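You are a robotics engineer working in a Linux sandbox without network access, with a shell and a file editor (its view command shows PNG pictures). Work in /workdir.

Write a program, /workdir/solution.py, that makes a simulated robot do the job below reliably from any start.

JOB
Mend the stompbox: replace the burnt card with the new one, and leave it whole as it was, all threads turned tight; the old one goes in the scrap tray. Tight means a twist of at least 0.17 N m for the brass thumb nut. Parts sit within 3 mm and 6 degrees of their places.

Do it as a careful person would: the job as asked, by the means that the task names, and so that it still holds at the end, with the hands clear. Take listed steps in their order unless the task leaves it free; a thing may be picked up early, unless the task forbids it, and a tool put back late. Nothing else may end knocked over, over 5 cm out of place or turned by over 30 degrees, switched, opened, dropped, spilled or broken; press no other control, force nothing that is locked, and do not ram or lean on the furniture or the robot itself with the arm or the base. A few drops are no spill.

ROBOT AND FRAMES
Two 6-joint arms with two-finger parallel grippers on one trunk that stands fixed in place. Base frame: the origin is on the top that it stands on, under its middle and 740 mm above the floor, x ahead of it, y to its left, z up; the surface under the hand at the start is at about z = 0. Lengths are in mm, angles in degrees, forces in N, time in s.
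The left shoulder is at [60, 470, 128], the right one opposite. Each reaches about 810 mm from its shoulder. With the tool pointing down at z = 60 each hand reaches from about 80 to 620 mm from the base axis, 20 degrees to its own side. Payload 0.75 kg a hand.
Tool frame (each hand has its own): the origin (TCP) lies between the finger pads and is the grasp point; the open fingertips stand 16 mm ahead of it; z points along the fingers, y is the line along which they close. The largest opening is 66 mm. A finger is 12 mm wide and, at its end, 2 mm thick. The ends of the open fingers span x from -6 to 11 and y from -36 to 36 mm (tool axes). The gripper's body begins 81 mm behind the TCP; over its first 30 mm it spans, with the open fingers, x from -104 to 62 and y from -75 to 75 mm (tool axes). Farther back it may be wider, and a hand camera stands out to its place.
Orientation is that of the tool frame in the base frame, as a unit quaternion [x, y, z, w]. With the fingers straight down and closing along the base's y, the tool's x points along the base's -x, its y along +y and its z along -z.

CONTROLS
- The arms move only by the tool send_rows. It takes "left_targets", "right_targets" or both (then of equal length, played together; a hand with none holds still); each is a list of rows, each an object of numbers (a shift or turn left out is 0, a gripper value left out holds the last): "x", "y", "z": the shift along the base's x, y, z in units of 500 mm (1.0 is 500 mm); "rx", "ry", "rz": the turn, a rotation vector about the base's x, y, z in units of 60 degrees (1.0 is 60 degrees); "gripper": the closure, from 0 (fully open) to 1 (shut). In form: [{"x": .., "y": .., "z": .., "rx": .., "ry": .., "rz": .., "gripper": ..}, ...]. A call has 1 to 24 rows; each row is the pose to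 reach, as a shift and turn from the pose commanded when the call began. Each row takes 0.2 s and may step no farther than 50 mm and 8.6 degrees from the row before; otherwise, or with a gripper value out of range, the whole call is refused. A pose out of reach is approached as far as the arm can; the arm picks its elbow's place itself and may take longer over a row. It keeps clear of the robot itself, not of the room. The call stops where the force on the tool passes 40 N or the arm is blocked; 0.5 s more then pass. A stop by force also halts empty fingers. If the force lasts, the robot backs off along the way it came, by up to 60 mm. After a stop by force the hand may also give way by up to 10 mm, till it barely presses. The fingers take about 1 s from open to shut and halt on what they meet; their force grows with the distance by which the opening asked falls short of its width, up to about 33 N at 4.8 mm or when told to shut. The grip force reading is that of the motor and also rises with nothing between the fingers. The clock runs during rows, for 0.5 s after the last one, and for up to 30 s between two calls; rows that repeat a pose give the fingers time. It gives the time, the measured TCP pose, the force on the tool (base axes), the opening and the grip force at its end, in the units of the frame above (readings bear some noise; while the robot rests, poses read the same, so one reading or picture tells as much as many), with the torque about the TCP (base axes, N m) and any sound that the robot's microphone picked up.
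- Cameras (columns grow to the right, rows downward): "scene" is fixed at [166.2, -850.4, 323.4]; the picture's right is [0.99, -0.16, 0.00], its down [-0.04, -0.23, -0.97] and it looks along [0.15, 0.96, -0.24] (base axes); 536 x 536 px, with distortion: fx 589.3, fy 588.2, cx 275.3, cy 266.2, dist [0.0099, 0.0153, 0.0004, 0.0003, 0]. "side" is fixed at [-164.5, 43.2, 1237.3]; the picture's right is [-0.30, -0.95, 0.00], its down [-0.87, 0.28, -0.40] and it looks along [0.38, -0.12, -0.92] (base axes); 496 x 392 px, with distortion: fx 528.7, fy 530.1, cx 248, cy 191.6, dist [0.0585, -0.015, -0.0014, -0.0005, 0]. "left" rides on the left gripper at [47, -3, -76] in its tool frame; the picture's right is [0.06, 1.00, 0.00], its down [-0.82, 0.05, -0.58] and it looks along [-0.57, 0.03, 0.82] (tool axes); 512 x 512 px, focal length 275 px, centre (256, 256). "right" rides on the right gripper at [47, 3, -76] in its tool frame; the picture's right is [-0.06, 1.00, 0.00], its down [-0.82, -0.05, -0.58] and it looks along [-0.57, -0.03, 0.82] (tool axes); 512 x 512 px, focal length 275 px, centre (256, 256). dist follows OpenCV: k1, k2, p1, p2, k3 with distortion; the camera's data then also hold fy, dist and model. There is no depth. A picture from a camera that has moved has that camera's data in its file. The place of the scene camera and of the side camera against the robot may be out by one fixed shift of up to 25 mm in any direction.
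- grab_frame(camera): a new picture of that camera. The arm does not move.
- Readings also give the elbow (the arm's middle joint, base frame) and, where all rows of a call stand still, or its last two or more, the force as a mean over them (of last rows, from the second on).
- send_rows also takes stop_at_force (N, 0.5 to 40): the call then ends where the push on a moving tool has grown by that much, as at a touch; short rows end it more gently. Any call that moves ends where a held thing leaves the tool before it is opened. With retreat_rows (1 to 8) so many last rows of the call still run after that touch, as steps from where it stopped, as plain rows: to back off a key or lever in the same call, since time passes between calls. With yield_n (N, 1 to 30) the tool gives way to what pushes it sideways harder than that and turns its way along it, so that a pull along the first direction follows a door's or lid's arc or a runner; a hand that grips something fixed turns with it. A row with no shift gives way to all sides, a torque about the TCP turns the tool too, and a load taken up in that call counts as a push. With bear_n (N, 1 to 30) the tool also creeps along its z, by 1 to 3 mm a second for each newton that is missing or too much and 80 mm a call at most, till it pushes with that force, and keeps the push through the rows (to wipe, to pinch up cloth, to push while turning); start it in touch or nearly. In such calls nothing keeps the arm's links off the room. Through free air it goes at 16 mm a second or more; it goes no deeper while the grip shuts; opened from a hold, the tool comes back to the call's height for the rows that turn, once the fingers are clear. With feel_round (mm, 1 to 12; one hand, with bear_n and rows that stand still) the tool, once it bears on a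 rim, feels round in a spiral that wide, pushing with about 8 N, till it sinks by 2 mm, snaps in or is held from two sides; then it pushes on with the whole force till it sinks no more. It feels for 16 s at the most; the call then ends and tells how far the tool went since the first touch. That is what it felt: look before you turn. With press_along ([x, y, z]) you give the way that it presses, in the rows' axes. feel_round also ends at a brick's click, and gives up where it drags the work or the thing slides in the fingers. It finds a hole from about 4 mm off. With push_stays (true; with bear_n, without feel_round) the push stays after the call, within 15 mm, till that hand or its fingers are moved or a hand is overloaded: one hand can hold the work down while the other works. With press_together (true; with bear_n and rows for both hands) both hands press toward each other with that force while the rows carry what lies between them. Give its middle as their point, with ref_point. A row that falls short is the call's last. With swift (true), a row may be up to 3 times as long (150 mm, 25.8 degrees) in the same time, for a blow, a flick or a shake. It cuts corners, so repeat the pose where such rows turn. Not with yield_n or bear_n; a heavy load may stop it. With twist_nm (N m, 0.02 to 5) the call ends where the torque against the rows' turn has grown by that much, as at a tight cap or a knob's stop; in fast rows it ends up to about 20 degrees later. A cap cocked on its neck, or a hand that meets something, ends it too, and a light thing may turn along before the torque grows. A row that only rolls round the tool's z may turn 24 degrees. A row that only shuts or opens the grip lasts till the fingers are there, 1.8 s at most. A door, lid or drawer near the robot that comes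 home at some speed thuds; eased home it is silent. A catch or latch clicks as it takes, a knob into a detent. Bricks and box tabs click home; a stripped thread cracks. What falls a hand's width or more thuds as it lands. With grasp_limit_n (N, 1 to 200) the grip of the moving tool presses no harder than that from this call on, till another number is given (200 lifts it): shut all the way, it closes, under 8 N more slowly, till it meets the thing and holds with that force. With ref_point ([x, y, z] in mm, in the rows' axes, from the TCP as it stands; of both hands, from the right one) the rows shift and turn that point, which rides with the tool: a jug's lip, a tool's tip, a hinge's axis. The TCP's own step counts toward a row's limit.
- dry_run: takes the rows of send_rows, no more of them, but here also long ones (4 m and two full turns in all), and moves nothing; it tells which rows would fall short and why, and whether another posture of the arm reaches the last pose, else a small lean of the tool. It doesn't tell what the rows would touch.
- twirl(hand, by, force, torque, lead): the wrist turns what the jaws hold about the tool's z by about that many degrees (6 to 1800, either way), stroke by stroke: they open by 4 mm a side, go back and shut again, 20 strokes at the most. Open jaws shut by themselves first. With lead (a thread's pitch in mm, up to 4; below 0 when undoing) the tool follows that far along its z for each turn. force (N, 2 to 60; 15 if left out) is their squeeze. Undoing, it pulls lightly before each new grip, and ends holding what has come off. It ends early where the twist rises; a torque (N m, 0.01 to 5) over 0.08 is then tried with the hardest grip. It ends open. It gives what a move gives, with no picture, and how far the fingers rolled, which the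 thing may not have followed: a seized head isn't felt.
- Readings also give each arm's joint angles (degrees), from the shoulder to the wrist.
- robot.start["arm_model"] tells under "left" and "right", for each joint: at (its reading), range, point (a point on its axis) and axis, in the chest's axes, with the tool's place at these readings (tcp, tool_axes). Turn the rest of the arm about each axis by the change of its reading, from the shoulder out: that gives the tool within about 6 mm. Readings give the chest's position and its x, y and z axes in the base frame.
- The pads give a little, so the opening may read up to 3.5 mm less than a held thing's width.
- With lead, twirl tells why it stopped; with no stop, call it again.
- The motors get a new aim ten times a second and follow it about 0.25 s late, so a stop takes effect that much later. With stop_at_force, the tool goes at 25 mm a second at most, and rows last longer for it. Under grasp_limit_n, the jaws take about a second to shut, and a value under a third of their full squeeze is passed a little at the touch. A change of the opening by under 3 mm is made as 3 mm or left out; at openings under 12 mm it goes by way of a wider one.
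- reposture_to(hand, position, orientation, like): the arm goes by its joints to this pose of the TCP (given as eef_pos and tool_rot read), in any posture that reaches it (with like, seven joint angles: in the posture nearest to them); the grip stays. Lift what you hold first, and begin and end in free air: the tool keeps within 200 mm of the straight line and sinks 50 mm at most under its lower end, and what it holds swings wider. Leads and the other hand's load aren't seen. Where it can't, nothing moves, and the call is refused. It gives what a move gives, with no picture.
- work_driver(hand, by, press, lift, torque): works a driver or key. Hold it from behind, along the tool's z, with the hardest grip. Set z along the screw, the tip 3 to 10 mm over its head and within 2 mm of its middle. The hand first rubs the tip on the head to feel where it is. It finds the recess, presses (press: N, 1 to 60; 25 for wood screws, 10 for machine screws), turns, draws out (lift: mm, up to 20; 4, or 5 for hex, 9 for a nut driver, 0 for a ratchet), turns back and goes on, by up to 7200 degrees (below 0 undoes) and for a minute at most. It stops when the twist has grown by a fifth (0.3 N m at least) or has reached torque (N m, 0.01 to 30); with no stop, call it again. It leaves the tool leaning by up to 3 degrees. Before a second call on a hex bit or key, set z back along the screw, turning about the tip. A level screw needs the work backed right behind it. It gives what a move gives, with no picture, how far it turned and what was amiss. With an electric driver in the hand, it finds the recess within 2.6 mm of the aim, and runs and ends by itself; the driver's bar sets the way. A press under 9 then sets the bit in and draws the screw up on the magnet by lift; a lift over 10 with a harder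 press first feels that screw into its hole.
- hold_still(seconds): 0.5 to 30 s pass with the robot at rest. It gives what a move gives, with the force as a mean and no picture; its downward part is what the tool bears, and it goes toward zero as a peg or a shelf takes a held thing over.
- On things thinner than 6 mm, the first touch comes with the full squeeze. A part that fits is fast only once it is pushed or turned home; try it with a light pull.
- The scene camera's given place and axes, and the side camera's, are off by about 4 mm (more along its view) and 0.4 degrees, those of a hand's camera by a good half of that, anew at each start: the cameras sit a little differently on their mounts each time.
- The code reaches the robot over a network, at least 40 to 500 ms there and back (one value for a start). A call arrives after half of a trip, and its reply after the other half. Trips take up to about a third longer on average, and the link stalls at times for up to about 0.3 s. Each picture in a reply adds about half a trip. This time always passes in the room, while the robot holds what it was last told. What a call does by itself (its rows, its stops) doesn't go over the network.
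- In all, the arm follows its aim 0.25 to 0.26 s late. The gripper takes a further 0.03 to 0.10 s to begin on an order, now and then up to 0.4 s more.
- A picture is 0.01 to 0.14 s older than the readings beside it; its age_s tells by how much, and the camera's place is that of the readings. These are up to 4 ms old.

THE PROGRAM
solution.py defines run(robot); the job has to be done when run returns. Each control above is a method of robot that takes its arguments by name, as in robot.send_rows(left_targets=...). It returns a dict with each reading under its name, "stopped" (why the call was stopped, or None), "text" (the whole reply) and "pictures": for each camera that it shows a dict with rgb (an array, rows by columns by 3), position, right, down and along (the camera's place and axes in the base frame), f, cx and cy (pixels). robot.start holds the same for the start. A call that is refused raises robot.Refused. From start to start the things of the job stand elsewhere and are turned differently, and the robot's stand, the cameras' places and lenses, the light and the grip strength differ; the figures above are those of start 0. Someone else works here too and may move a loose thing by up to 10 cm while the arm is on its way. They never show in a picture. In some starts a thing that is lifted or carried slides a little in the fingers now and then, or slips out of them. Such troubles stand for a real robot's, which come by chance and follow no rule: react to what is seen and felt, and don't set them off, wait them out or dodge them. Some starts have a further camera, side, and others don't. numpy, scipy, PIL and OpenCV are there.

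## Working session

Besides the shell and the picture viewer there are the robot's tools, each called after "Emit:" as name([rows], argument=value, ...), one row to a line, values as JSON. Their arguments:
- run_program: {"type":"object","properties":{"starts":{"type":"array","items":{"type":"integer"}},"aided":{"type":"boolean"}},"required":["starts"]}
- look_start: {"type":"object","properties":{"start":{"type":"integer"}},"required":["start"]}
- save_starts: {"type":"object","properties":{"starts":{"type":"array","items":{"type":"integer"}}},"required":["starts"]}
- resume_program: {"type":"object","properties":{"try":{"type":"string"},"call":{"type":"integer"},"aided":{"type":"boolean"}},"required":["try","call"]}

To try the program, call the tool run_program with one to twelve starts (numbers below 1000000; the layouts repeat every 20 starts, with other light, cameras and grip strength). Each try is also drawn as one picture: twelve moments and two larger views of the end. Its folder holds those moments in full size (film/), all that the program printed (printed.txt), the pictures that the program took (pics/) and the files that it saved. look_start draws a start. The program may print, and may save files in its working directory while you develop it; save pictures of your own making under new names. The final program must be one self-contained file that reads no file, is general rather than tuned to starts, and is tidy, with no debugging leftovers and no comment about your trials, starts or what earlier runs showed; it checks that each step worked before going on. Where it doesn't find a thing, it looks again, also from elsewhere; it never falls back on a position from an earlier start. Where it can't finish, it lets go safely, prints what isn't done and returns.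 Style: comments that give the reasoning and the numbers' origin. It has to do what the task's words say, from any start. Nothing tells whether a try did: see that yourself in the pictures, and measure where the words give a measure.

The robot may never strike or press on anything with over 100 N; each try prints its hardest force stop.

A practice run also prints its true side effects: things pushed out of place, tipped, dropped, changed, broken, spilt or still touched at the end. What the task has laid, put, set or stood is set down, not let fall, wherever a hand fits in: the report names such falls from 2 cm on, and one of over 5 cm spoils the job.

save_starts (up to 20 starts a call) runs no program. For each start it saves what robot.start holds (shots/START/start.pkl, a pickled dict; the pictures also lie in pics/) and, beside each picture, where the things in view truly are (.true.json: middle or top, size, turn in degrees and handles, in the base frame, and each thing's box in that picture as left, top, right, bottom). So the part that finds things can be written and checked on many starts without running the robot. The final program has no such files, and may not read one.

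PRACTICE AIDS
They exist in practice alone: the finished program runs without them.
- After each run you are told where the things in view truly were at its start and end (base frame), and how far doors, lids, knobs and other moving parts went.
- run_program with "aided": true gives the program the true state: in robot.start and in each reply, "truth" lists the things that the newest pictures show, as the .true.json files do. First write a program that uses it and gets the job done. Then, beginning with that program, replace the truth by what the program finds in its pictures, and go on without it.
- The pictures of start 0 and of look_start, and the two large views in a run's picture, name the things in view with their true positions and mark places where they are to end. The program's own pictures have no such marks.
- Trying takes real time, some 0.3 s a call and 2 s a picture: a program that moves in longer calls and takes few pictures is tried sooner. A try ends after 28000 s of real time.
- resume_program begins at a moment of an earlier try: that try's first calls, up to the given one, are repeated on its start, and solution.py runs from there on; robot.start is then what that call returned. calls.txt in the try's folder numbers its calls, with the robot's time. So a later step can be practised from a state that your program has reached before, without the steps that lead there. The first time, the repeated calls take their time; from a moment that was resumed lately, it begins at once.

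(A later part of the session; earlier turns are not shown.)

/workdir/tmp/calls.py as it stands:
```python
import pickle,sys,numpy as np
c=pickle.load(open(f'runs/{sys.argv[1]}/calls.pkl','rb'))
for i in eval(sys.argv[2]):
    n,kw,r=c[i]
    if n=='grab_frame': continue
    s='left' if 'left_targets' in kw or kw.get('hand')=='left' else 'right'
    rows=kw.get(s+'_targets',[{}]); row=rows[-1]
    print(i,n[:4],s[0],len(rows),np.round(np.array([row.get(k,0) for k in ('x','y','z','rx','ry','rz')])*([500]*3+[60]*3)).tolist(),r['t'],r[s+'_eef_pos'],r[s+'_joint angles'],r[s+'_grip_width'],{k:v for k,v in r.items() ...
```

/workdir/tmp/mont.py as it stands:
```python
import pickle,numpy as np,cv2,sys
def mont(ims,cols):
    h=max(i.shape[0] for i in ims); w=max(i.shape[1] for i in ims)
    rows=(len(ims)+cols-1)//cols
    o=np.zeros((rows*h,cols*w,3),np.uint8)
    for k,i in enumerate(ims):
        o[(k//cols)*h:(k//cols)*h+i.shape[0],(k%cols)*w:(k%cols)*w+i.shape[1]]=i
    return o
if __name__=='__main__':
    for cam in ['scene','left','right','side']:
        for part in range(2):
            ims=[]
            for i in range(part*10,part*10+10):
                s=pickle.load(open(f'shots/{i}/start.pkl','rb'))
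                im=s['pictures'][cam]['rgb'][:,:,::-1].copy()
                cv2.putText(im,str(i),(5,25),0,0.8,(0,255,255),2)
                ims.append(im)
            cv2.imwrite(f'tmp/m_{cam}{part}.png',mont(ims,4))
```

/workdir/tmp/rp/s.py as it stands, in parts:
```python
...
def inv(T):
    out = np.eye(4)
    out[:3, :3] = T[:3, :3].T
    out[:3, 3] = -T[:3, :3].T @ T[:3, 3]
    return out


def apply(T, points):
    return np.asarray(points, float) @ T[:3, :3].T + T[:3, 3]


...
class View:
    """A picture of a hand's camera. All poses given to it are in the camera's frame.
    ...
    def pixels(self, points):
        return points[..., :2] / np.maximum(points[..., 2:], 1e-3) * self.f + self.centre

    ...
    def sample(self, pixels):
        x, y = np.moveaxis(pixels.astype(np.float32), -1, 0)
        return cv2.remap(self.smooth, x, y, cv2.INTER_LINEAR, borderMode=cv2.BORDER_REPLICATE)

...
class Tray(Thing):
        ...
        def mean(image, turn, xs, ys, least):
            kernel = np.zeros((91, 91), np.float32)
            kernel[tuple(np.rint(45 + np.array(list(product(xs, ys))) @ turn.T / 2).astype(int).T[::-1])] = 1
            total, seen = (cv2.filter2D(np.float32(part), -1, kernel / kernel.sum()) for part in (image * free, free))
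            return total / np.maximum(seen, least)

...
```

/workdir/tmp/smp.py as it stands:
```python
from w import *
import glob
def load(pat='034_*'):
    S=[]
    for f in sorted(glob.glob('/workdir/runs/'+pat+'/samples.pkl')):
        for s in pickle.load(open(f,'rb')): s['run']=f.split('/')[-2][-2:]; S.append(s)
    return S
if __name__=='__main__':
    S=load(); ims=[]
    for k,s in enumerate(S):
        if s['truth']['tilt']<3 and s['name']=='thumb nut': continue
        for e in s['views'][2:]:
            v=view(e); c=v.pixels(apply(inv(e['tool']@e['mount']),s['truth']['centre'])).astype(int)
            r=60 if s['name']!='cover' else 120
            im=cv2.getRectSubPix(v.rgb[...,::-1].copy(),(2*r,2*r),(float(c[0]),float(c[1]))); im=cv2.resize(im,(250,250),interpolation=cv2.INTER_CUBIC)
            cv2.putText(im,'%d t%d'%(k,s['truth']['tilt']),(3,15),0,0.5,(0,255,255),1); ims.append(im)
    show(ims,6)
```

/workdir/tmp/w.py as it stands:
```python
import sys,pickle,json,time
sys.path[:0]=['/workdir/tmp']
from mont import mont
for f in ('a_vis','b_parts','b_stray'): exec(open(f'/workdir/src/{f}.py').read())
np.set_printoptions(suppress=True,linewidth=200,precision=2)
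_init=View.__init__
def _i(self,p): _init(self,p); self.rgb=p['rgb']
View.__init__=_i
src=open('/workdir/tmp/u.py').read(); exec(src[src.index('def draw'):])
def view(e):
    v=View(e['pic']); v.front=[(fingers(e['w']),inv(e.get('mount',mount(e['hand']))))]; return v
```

```bash
cd /workdir && cat tmp/vz.py tmp/t42.py tmp/resc.sh tmp/sum.sh; ls runs | tail -30; grep -n "stray at\|truth\|DROPPED" runs/037_start26/log.txt | cut -c1-260 | head -30
```

```text
from w import *
ims=[]; r=int(sys.argv[3]); sz=int(sys.argv[4]) if len(sys.argv)>4 else 200
for run,ks,at in eval(sys.argv[1]):
    L=pickle.load(open('/workdir/runs/%s/log.pkl'%run,'rb'))
    for k in ks:
        e=L[k]; v=view(e); c=v.pixels(apply(inv(e['tool']@e['mount']),at))
        im=cv2.resize(cv2.getRectSubPix(v.rgb[...,::-1].copy(),(2*r,2*r),(float(c[0]),float(c[1]))),(sz,sz),interpolation=cv2.INTER_CUBIC); cv2.putText(im,'%d'%k,(3,15),0,0.5,(0,255,255),1); ims.append(im)
show(ims,int(sys.argv[2]))
import os
from smp import *
SH={'thumb nut':NUT_WHOLE,'cover':COVER,'new card':NEW_CARD,'burnt card':BURNT_CARD,'spares board':BOARD,'scrap tray':TRAY}
class T_:
    def __init__(s,sh,p): s.shape,s.pose=sh,p
def mid(sh): c=np.vstack([s.starts for s in sh]); return (c.min(0)+c.max(0))/2
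ST={}
def wire(v,sh,T,sc,c,r):
    im=cv2.resize(cv2.getRectSubPix(v.rgb[...,::-1].copy(),(2*r,2*r),(float(c[0]),float(c[1]))),(250,250),interpolation=cv2.INTER_CUBIC); k=125/r
    eye=inv(T)[:3,3]
    for s in sh:
        fc=s.normals@eye>s.offsets; m=fc[s.faces[:,0]]!=fc[s.faces[:,1]]
        if len(s.low)==20: m|=(fc[s.faces[:,0]]|fc[s.faces[:,1]])&(np.arange(60)<40)
        for a,b in zip(s.starts[m],s.ends[m]):
            p,q=[tuple(np.rint(((v.pixels(apply(T,x))-c)*k+124.5)*8).astype(int)) for x in (a,b)]; cv2.line(im,p,q,(255,255,0),1,cv2.LINE_AA,3)
    return im
def scene(s):
    th=[T_([Solid(a,b,c,d) for a,b,c,d in s['boxshape']],s['box'])]+[T_(SH[n] if n!='thumb nut' else NUT,p) for n,p in s['things'] if n!='stompbox']
    return Relief(th,s['box'][2,3],max(425,s['box'][0,3]+124),3)
if __name__=='__main__':
  S=load(sys.argv[3] if len(sys.argv)>3 else '034_*'); ims=[]
  for k in eval(sys.argv[1]):
    s=S[k]; sh=SH[s['name']]; t0=time.time()
    if s['name'] not in ST: ST[s['name']]=Stray(sh)
    st=ST[s['name']]; rl=scene(s); out=[]; near=s['last']
    for js in eval(sys.argv[2]):
        vs=[view(s['views'][j]) for j in js]
        for v,j in zip(vs,js): v.pose=s['views'][j]['tool']@s['views'][j]['mount']
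        T,m=st.locate(vs,rl,s['last'][:3,3] if js[0]<2 else np.array(s['truth']['centre']),130 if js[0]<2 else 25)
        out.append('%.2f %s t%d'%(m,(apply(T,st.middle)-s['truth']['centre']).round().astype(int),norm(righting(T))))
        if s['name']!='thumb nut':
          P=Thing(s['name'],sh,dict(table=5),period=360,least=0.6); fs=[]
          for a in (0,90,180,270) if P.vented else (0,):
           for v in vs:
            oth=[(t.shape,inv(v.pose)@t.pose) for t in rl.things]
            f=P.fit(v,inv(v.pose)@T@pose(st.middle,turn=(a,0,0))@pose(-st.middle),(14,10,7,5,3,2),(6,6,6,12,12,8),oth); W=v.pose@f.T; fs.append((f.share*f.count,'%d:%.2f/%d t%d %s'%(a,f.share,f.count,norm(righting(W)),(apply(W,st.middle)-s['truth']['centre']).round().astype(int))))
          out+=[b for a,b in sorted(fs)[::-1][:3]]
        for v,j,d in list(zip(vs,js,st.dbg))[:int(os.environ.get('NV',1))]:
          Tc=inv(v.pose)@pose(d)@T; im=wire(v,sh,Tc,1,v.pixels(apply(Tc,st.middle)),int(st.size*1.2*275/apply(Tc,st.middle)[2])+10)
          cv2.putText(im,'%d.%d'%(k,j),(3,15),0,0.5,(0,255,255),1); ims.append(cv2.resize(im,(200,200),interpolation=cv2.INTER_AREA))
    print(k,s['name'][:9],'t%d'%s['truth']['tilt'],' | '.join(out),'%.0fs'%(time.time()-t0))
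  show(ims,6)
#!/bin/bash
for d in /workdir/runs/$1*; do
  echo "== $(basename $d) $(tail -1 $d/log.txt | cut -c1-60) | $(tail -1 $d/printed.txt | cut -c1-70)"
  grep "SETBACK\|DROPPED\|coarse\|close \|any grip\|follow\|stray at\|  truth\|Error\|SHORT\|park tilt.*left [1-9][0-9]*\.[0-9]*$" $d/log.txt | grep -v "slipped out\|left the tool" | sed 's/truth .* lag [-0-9.]* /truth /; s/thumb nut/nut/g; s/  */ /g' | cut -c1-150
done
#!/bin/bash
# one line per run, and the setbacks
for d in /workdir/runs/$1*; do
  echo "== $(basename $d) $(tail -1 $d/log.txt | cut -c1-60) pecks $(grep -c peck $d/log.txt) | $(grep 'rim felt' $d/log.txt | awk '{printf "%s/%s ",$5,$7}')| sunk $(grep ' sunk' $d/log.txt | awk '{printf "%s ",$3}')| $(tail -1 $d/printed.txt | cut -c1-70)"
  grep "SETBACK\|SHORT\|LOST\|Error" $d/log.txt | cut -c1-170 | head -${2:-6}
done
030_start6
030_start7
030_start8
031_start10
031_start3
032_start0
032_start12
032_start13
032_start14
032_start15
032_start17
032_start2
032_start4
032_start5
032_start6
033_start15
034_start21
034_start27
034_start28
034_start36
034_start38
034_start39
035_start40
035_start41
035_start42
035_start53
036_start24
036_start25
036_start26
037_start26
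37:51 DROPPED thumb nut from [295.99  78.39  42.16]
52:64   stray at [295.47  80.74   2.65] tilt 0 room 26 reach 455
53:64   truth  [267.91  82.02 104.73] f [-2.2, 5.8, -2.0] tq 0.05 w 66.0 0.1 q6 61.8 lag -0.04  brass thu 298,84,9/174/0 brass thu 409,-58,55/-65/0
78:105 DROPPED thumb nut from [ 409.42 -121.54   64.49]
85:120   stray at [ 410.9  -123.68   -1.13] tilt 0 room 35 reach 493
86:120   truth  [ 385.74 -121.42  105.83] f [2.3, 4.5, 0.7] tq 0.05 w 66.0 0.1 q6 48.5 lag 0.17  brass thu 298,84,9/174/0 brass thu 411,-132,9/-173/0
151:227 DROPPED new card from [340.91 107.04  79.42]
164:239   stray at [415.59 128.09  23.23] tilt 177 room 31 reach 696
165:239   truth  [388.85 126.19 107.  ] f [-0.9, -0.1, 0.0] tq 0.01 w 66.0 0.2 q6 46.3 lag -0.38  new card 417,131,13/-54/180
203:291   stray at [177.45 117.86  19.56] tilt 113 room 50 reach 600
204:291   truth  [152.58 109.08  99.76] f [1.1, -2.5, 0.3] tq 0.13 w 64.8 0.0 q6 74.9 lag -0.20  new card 180,109,15/-178/114
209:304 DROPPED new card from [177.54 116.33  36.39]
226:317   stray at [177.12 124.07  19.88] tilt 113 room 49 reach 606
227:317   truth  [152.89 112.32 105.77] f [1.1, -5.3, 0.5] tq 0.01 w 65.0 0.1 q6 75.4 lag -0.14  new card 179,116,15/-177/114
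267:370   stray at [173.52 116.01   0.63] tilt 1 room 55 reach 597
268:370   truth  [149.76 116.38 105.1 ] f [0.8, -1.7, 0.2] tq -0.02 w 64.8 0.1 q6 75.8 lag -0.29  new card 175,121,13/-146/0
352:488   stray at [137.94 -92.25  38.44] tilt 177 room 57 reach 568
353:488   truth  [113.42 -86.17 181.63] f [0.4, -4.2, -0.6] tq 0.03 w 65.8 0.0 q6 84.2 lag 0.31  
376:508   stray at [134.63 -95.55  -1.13] tilt 1 room 58 reach 570
377:508   truth  [102.16 -84.77 184.22] f [0.3, -0.5, 0.1] tq 0.10 w 65.8 0.0 q6 85.8 lag 0.21  
410:566 DROPPED cover from [201.72 -86.27  43.61]
431:580   stray at [201.01 -70.7   -0.02] tilt 2 room 34 reach 559
432:580   truth  [169.14 -84.76 176.14] f [-0.5, 0.7, -0.2] tq 0.09 w 66.0 0.1 q6 76.8 lag 0.01  
475:646 DROPPED thumb nut from [295.76  78.04  64.4 ]
488:659   stray at [258.34 122.77  -4.98] tilt 0 room 12 reach 400
489:659   truth  [234.26 127.99  98.14] f [-2.2, 4.6, -1.8] tq -0.02 w 66.0 0.2 q6 63.2 lag 0.19  brass thu 261,127,9/-95/180 brass thu 411,-132,9/-173/0
497:671 DROPPED thumb nut from [267.16  98.99  32.  ]
509:684   stray at [268.83  97.51  -3.69] tilt 0 room 41 reach 427
510:684   truth  [242.48  98.31 104.28] f [2.1, -4.4, 0.1] tq -0.02 w 66.0 0.2 q6 63.8 lag 0.12  brass thu 272,102,9/-98/180 brass thu 411,-132,9/-173/0
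```

```bash
cd /workdir/tmp && cat w.py smp.py && python vz.py "[('037_start26',[126,127,128],(258,123,8)),('037_start26',[132,133,134],(268,98,8)),('037_start26',[10,11,12],(295,81,10)),('037_start26',[20,21,22],(411,-124,8))]" 6 40 230
```

```text
import sys,pickle,json,time
sys.path[:0]=['/workdir/tmp']
from mont import mont
for f in ('a_vis','b_parts','b_stray'): exec(open(f'/workdir/src/{f}.py').read())
np.set_printoptions(suppress=True,linewidth=200,precision=2)
_init=View.__init__
def _i(self,p): _init(self,p); self.rgb=p['rgb']
View.__init__=_i
src=open('/workdir/tmp/u.py').read(); exec(src[src.index('def draw'):])
def view(e):
    v=View(e['pic']); v.front=[(fingers(e['w']),inv(e.get('mount',mount(e['hand']))))]; return v
from w import *
import glob
def load(pat='034_*'):
    S=[]
    for f in sorted(glob.glob('/workdir/runs/'+pat+'/samples.pkl')):
        for s in pickle.load(open(f,'rb')): s['run']=f.split('/')[-2][-2:]; S.append(s)
    return S
if __name__=='__main__':
    S=load(); ims=[]
    for k,s in enumerate(S):
        if s['truth']['tilt']<3 and s['name']=='thumb nut': continue
        for e in s['views'][2:]:
            v=view(e); c=v.pixels(apply(inv(e['tool']@e['mount']),s['truth']['centre'])).astype(int)
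            r=60 if s['name']!='cover' else 120
            im=cv2.getRectSubPix(v.rgb[...,::-1].copy(),(2*r,2*r),(float(c[0]),float(c[1]))); im=cv2.resize(im,(250,250),interpolation=cv2.INTER_CUBIC)
            cv2.putText(im,'%d t%d'%(k,s['truth']['tilt']),(3,15),0,0.5,(0,255,255),1); ims.append(im)
    show(ims,6)
```

View /workdir/tmp/v.png

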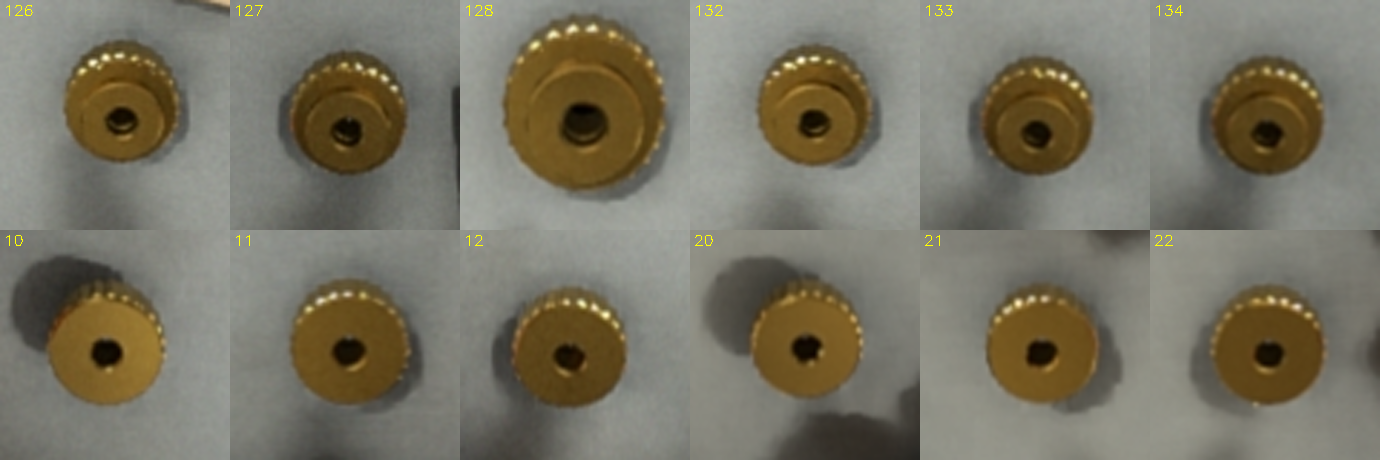

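```bash
cd /workdir/tmp && cat > t50.py <<'E'
from w import *
import glob
disc=np.array([(x,y,0) for x in np.arange(-3,3.1,.5) for y in np.arange(-3,3.1,.5) if np.hypot(x,y)<3.0])
for f in sorted(glob.glob('/workdir/runs/03[2-7]*/log.pkl')):
    L=pickle.load(open(f,'rb')); out=[]
    for k,e in enumerate(L):
        for name,T,share,dbg,prior in e['fits']:
            if name!='thumb nut' or e['w']<30 or share<0.6: continue
            v=View(e['pic']); eye=inv(T)[:3,3]-(0,0,16.5); ang=np.degrees(np.arccos(eye[2]/norm(eye)))
            hs=np.arange(10,27,0.5)
            b=[v.sample(v.pixels(apply(T,disc+(0,0,h)))[None]).mean() for h in hs]
            out.append('%d:%.1f(%d,%d)'%(k,hs[np.argmin(b)]-16.5,ang,norm(eye)))
    if out: print(f.split('/')[-2],' '.join(out))
E
python t50.py | cut -c1-700
```

```text
032_start0 8:-1.5(21,123) 14:-1.5(20,125)
032_start12 8:-1.0(21,125) 16:-1.0(21,128) 55:-3.0(13,192) 56:-1.5(22,130) 57:-1.0(26,108) 63:-4.0(13,197) 64:-1.5(21,132) 65:-1.5(25,110)
032_start13 8:-1.5(21,123) 15:-1.0(22,123) 58:-2.5(13,190) 59:-1.5(21,131) 60:-1.0(26,108) 65:-2.0(17,191) 66:-1.0(26,130) 67:-1.0(30,108) 70:-3.0(18,181) 71:-1.0(26,128) 74:-3.0(18,185) 75:-1.0(27,122) 76:-1.0(26,124) 77:-0.5(32,105) 80:-3.0(17,194) 81:-1.0(26,124) 82:-1.0(31,107)
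032_start14 8:-1.0(21,124) 14:-1.0(21,123) 43:-1.0(12,189) 44:-0.5(22,131) 45:-1.0(26,109) 46:-1.0(26,108) 47:-1.5(26,107) 51:-1.0(23,124) 54:-1.5(14,194) 55:-1.5(22,129) 56:-1.0(26,107) 61:-3.5(13,193) 62:-2.0(21,131) 63:-1.0(26,108)
032_start15 8:-1.0(19,126) 14:-1.5(24,124)
032_start17 10:-1.5(22,115) 16:-2.0(21,124) 45:-2.0(14,183)
032_start2 9:-2.0(20,121) 15:-1.5(20,127) 44:-1.0(13,190) 45:-1.5(21,129) 46:-1.5(25,106) 51:-1.5(13,193) 52:-1.0(20,131) 53:-0.5(24,106)
032_start4 9:-1.5(21,120) 15:-1.5(20,123) 43:-1.0(13,184) 44:-1.0(20,129) 45:-1.0(26,105) 50:-2.0(13,190) 51:-2.0(20,126) 52:-2.0(20,127) 53:-1.0(26,104) 54:-1.0(26,104)
032_start5 8:-0.5(21,122) 17:-1.5(21,121) 45:-2.0(13,186) 46:-1.5(21,126) 47:-1.5(26,104)
032_start6 8:-1.0(20,123) 14:-1.5(21,120) 50:-2.5(12,188) 51:-2.0(19,130) 52:-1.5(24,105) 56:-2.0(20,122) 61:-2.0(13,189) 62:-1.5(20,128) 63:-1.0(24,104) 68:-3.5(13,189) 69:-2.0(20,130) 70:-0.5(26,107)
035_start40 10:-1.5(20,127) 16:-1.0(20,127) 57:-1.5(14,194) 58:-2.0(20,132) 59:-1.0(25,109) 64:-2.5(13,195) 65:-1.5(20,132) 66:-1.0(25,110)
035_start41 8:-2.0(21,131) 14:-1.0(21,120) 50:-1.0(13,198) 51:-1.0(21,137) 52:-1.0(25,115) 57:-2.0(13,191) 58:-1.5(20,125) 59:-1.0(24,104) 65:-2.0(22,176) 68:-4.0(13,191) 69:-1.5(20,123) 70:-1.0(25,102)
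035_start42 9:-1.5(21,129) 15:-1.5(20,120) 45:-1.5(14,197) 46:-1.5(21,136) 47:-1.0(26,113) 53:-1.5(13,190) 54:-1.5(20,125) 55:-1.0(24,102)
035_start53 8:-1.0(22,127) 18:-1.5(21,119) 48:-3.0(13,197) 49:-2.0(22,132) 50:-1.5(27,110) 55:-3.5(13,192) 56:-2.0(21,127) 57:-1.0(26,106)
036_start24 9:-1.5(22,120) 16:-1.5(20,127) 20:-1.5(16,264) 21:0.0(21,267) 23:-0.5(21,258) 26:0.5(23,267) 35:-2.0(18,244) 37:-0.5(26,255) 39:-1.5(18,241) 41:-1.5(26,257) 42:-3.0(8,250) 44:-1.5(18,270) 52:-1.5(21,253) 53:-1.5(25,259) 55:-2.0(19,254) 58:-4.0(8,247) 67:-1.5(20,243) 68:-1.5(22,255) 69:-1.0(25,258) 71:-1.5(20,257) 74:-2.0(7,247) 76:-1.5(17,270) 83:-1.5(18,242) 84:-1.5(23,257) 85:-1.5(25,260) 87:-1.5(19,243) 88:-1.5(23,255) 89:-1.0(26,258)
036_start25 11:-2.0(22,192) 17:-1.0(20,137) 35:-1.0(36,217) 73:-1.5(20,184) 79:-1.5(25,196) 81:-0.5(38,230) 85:-1.0(28,191) 108:-2.0(14,200) 109:-1.5(21,137) 110:-1.0(25,115) 115:-2.5(14,199) 116:-2.0(21,139) 117:-1.0(25,117)
036_start26 13:-1.5(24,181) 23:-1.0(23,183) 42:-6.5(5,255) 43:-1.0(30,190) 48:0.0(41,215) 51:-1.0(29,198) 55:-1.5(30,197) 59:-1.0(30,194) 63:-1.0(32,191)
037_start26 13:-1.5(24,181) 23:-1.0(23,183) 42:-6.5(5,255) 43:-1.5(30,189) 120:-3.0(12,191) 121:-1.5(19,132) 122:-1.0(24,108) 134:4.0(23,184) 137:3.5(13,196) 138:3.5(19,132) 139:3.5(24,109) 151:4.5(18,134) 154:2.5(13,198) 155:3.5(19,131) 156:4.0(24,109) 160:3.5(20,130) 163:3.0(12,203) 164:3.0(20,129) 165:4.0(24,108) 169:3.5(20,126) 172:3.0(12,200) 173:1.5(20,130) 174:4.5(24,108) 178:3.5(20,127) 181:1.5(12,204) 182:3.0(20,130) 183:4.5(24,108)
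```

```bash
cd /workdir && sed -n 335,378p runs/037_start26/log.txt | cut -c1-190 | grep -v lower; cat tmp/vs.py
```

```text
482   #85 NOT FOUND spares board 30 None
482 tray score 0.59
482   #85 NOT FOUND scrap tray 30 None
482   #85 NOT FOUND thumb nut 30 None
482   #85 coarse cover 0.38 [137.27 -86.86  50.82] tilt 98
484   #86 NOT FOUND spares board 30 None
484   #86 NOT FOUND thumb nut 30 None
486 tray score 0.64
486   #87 r saw scrap tray 0.00 0 at [ 277.02 -217.02    0.  ] -28.0 moved [ 18.  24.   0. -84.] lean [2.86 2.07] spare 130
486   #87 NOT FOUND burnt card 30 None
488   #88 r saw stompbox 0.95 157 at [341.87   0.02  -2.18] -61.6 moved [-9.09  0.21 -0.77  0.86] lean [2.86 2.07] spare 150
488 tray score 0.78
488   #88 r saw scrap tray 0.00 0 at [ 291.59 -206.65    0.  ] -116.0 moved [  8.  16.   0. -88.] lean [2.95 2.19] spare 150
488   #88 NOT FOUND burnt card 30 None
488   #88 NOT FOUND thumb nut 30 None
488   #88 close cover 0.51 [138.28 -93.96  14.15] tilt 178
488    sharpen 174.02247191011236
488   stray at [137.94 -92.25  38.44] tilt 177 room 57 reach 568
488   truth  [113.42 -86.17 181.63] f [0.4, -4.2, -0.6] tq 0.03 w 65.8 0.0 q6 84.2 lag 0.31  
488 any grip cost 258 clear 2 52 tilt 50.74912740314809 129.99999983029707
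492   #89 follow 0.29 [-15.86   5.7  -18.04]
492    sharpen 0
497 SETBACK the right hand met something on its way
502   #90 NOT FOUND stompbox 30 None
502 tray score 0.79
502   #90 r saw scrap tray 0.00 0 at [ 293.44 -212.      0.  ] -116.0 moved [ 4.  4. -0.  0.] lean [2.95 2.19] spare 150
502   #90 NOT FOUND burnt card 30 None
502   #90 NOT FOUND thumb nut 30 None
502   #90 coarse cover 0.43 [127.26 -86.19  53.58] tilt 89
504   #91 NOT FOUND spares board 30 None
504   #91 NOT FOUND thumb nut 30 None
506 tray score 0.76
506   #92 r saw scrap tray 0.00 0 at [ 293.39 -207.53    0.  ] -116.0 moved [-4. -2.  0.  0.] lean [2.95 2.19] spare 130
506   #92 NOT FOUND burnt card 30 None
508   #93 r saw stompbox 0.95 160 at [341.31   0.49  -2.58] -61.7 moved [-0.86  0.3   0.17 -0.04] lean [2.95 2.19] spare 148
508 tray score 0.78
508   #93 r saw scrap tray 0.00 0 at [ 291.59 -206.65    0.  ] -116.0 moved [ 0. -2.  0.  0.] lean [3.04 2.25] spare 148
508   #93 NOT FOUND burnt card 30 None
508   #93 NOT FOUND thumb nut 30 None
508   #93 close cover 0.51 [137.31 -92.22  16.03] tilt 175
508    sharpen 176.0056179775281
508   stray at [134.63 -95.55  -1.13] tilt 1 room 58 reach 570
508   truth  [102.16 -84.77 184.22] f [0.3, -0.5, 0.1] tq 0.10 w 65.8 0.0 q6 85.8 lag 0.21  
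508 any grip cost 4 clear 16 52 tilt 0.6611442627470964 5.681541443412347e-22
from w import *
SH={'thumb nut':NUT_WHOLE,'cover':COVER,'new card':NEW_CARD,'burnt card':BURNT_CARD}
ims=[]; sz=int(sys.argv[3]) if len(sys.argv)>3 else 300
for run,ks in eval(sys.argv[1]):
    L=pickle.load(open('/workdir/runs/%s/log.pkl'%run,'rb'))
    for k in ks:
        e=L[k]; v=view(e); im=v.rgb[...,::-1].copy()
        for j,(n,T) in enumerate(e.get('stray',[])):
            eye=inv(T)[:3,3]
            for s in SH[n]:
                fc=s.normals@eye>s.offsets; m=fc[s.faces[:,0]]|fc[s.faces[:,1]]
                if len(s.low)==20: m&=np.arange(60)<40
                for a,b in zip(s.starts[m],s.ends[m]):
                    p,q=[tuple(np.rint(np.clip(v.pixels(apply(T,x)),-3e3,3e3)*8).astype(int)) for x in (a,b)]; cv2.line(im,p,q,[(255,255,0),(0,255,0)][j%2],1,cv2.LINE_AA,3)
        im=cv2.resize(im,(sz,sz),interpolation=cv2.INTER_AREA); cv2.putText(im,'%d'%k,(3,15),0,0.5,(0,255,255),1); ims.append(im)
show(ims,int(sys.argv[2]))
```

```bash
cd /workdir/tmp && python vs.py "[('037_start26',[83,84,85,86,87,88,89,93])]" 4 350
```

```text
(no output)
```

View /workdir/tmp/v.png

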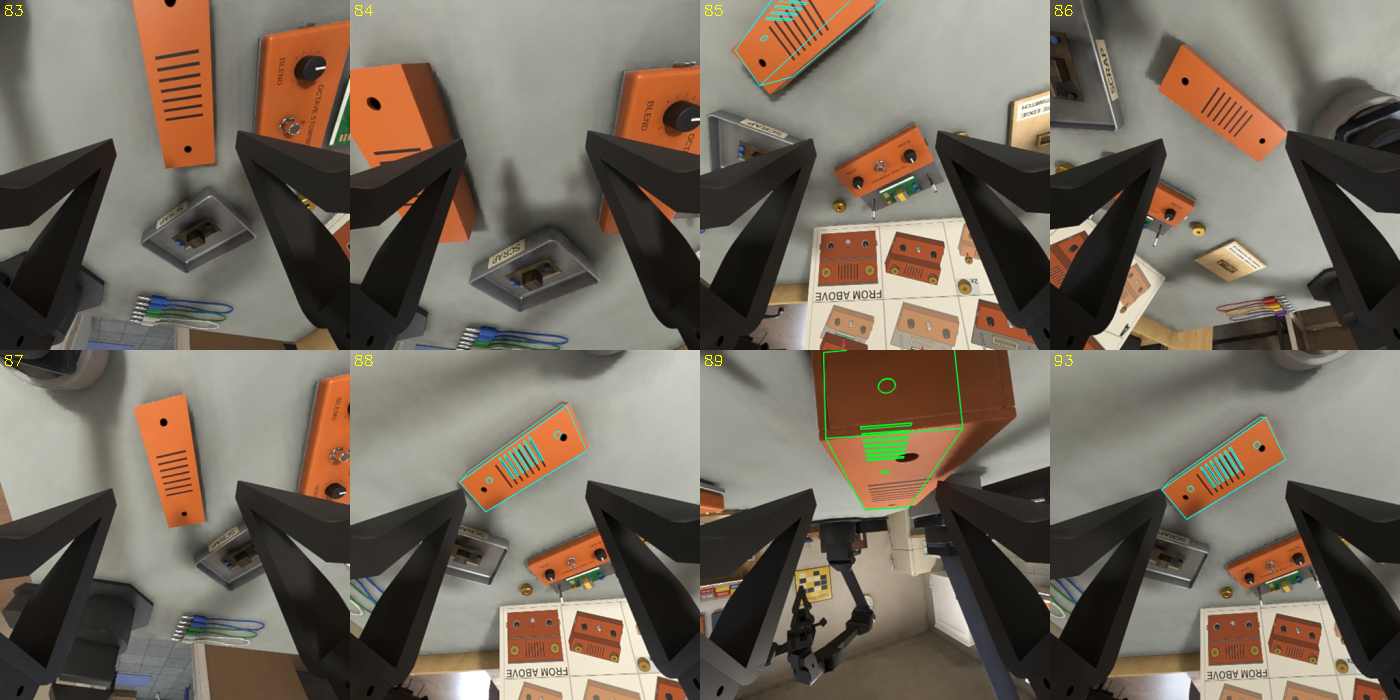

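```bash
cd /workdir && awk '$1>=330 && $1<=360' runs/037_start26/log.txt | cut -c1-170 | head -30; python tmp/calls.py 037_start26 "range(348,357)" | cut -c1-250
```

```text
330   #60 held new card 0.58 160 moved [-0.19  0.55 -1.54 -0.33  0.12 -0.18] at [ 6.35 -0.26  8.56] sd [0.31 0.49 0.11 0.24 0.27 1.37]
330 park tilt 99.89335291182749 45 left 54.89335296648371
330 free place new card [160. 130.] 32 worth 736 in box [-221.48 -106.92]
330 carry [(0, 60), (np.int64(15), 60), (np.int64(15), 72), (np.int64(33), 72), (np.int64(33), 60), (np.int64(43), 60), (np.int64(43), 48), (np.int64(48), 48), (np.int64(
341   #61 held new card 0.49 149 moved [ 0.23  0.47 -0.73 -0.29 -0.57  0.08] at [6.58 0.21 7.82] sd [0.31 0.47 0.12 0.38 0.34 1.66]
344    lower [1.   0.2  0.35] behind 4.5
345    lower [ 0.5  -0.2  -0.49] behind 4.5
346    lower [ 0.3  -0.1  -0.54] behind 4.5
347    lower [-0.1   0.8  -1.08] behind 4.5
348    lower [-0.3  -0.4   0.37] behind 4.5
349    lower [ 0.2   0.8  -0.57] behind 4.5
350    lower [ 0.3   0.   -0.42] behind 4.5
351    lower [ 1.1  -0.1  -0.56] behind 4.5
352    lower [ 0.3  -0.6   1.99] behind 4.5
353    lower [-0.1  -1.1   4.45] behind 4.5
354 SHORT stopped in row 3 (left hand): the force on the tool passed its limit at 48 N (the readings are from after the stop); the commanded pose is now the measured one 
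355 settled  [155.5 137.8  12. ] f [0.3, 2.2, -4.4] tq -0.05 w 48.7 32.4 q6 -24.1 lag 0.27  
355    lower [-0.4 -1.1  7. ] behind 4.5
359   #62 NOT FOUND new card 30 None
359 SETBACK the new card doesn't stand where it was set down
348 send l 4 [-0.0, -0.0, -2.0, -0.0, -0.0, -0.0] 810.4 [155.6, 138.5, 18.9] [85.4, 3.1, 0.0, 150.4, -128.5, 26.0, -28.3] 48.7 {"left joints allow a turn about the tool's z of": [140.0, -200.0]}
349 send l 4 [-0.0, -0.0, -2.0, -0.0, -0.0, -0.0] 812.0 [156.1, 139.7, 15.7] [85.4, 3.8, 0.0, 150.4, -128.5, 26.2, -28.4] 48.7 {"left joints allow a turn about the tool's z of": [140.0, -200.0]}
350 send l 4 [-0.0, -0.0, -2.0, -0.0, -0.0, -0.0] 813.6 [156.2, 138.9, 13.6] [85.4, 4.6, 0.0, 150.4, -129.9, 26.9, -26.6] 48.7 {"left joints allow a turn about the tool's z of": [150.0, -200.0]}
351 send l 4 [-0.0, -0.0, -2.0, -0.0, -0.0, -0.0] 815.2 [157.0, 138.8, 11.2] [85.1, 5.2, 0.0, 150.5, -131.7, 27.2, -25.1] 48.7 {"left joints allow a turn about the tool's z of": [150.0, -200.0]}
352 send l 4 [-0.0, -0.0, -2.0, -0.0, -0.0, -0.0] 816.8 [156.2, 138.3, 11.5] [85.2, 5.2, 0.0, 150.5, -132.1, 27.4, -24.9] 48.7 {"left joints allow a turn about the tool's z of": [150.0, -200.0]}
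353 send l 4 [-0.0, -0.0, -2.0, -0.0, -0.0, -0.0] 818.5 [155.8, 137.8, 11.7] [85.2, 5.2, 0.0, 150.6, -132.6, 27.5, -24.6] 48.7 {"left joints allow a turn about the tool's z of": [150.0, -200.0]}
354 send l 4 [-0.0, -0.0, -2.0, -0.0, -0.0, -0.0] 819.7 [154.9, 137.0, 12.3] [85.2, 5.1, 0.0, 150.8, -133.9, 27.7, -23.7] 48.7 {"left joints allow a turn about the tool's z of": [150.0, -200.0], 'stopped in row 3 (left hand)': 'the force on the tool 
355 repo l 1 [0, 0, 0, 0, 0, 0] 820.7 [155.5, 137.8, 12.0] [85.2, 5.1, 0.0, 150.7, -133.1, 27.5, -24.1] 48.7 {}
356 send l 4 [1.0, 1.0, -0.0, 0.0, 0.0, 0.0] 822.3 [155.2, 137.5, 12.0] [85.1, 5.1, 0.0, 150.7, -133.6, 27.3, -24.1] 48.7 {"left joints allow a turn about the tool's z of": [150.0, -200.0]}
```

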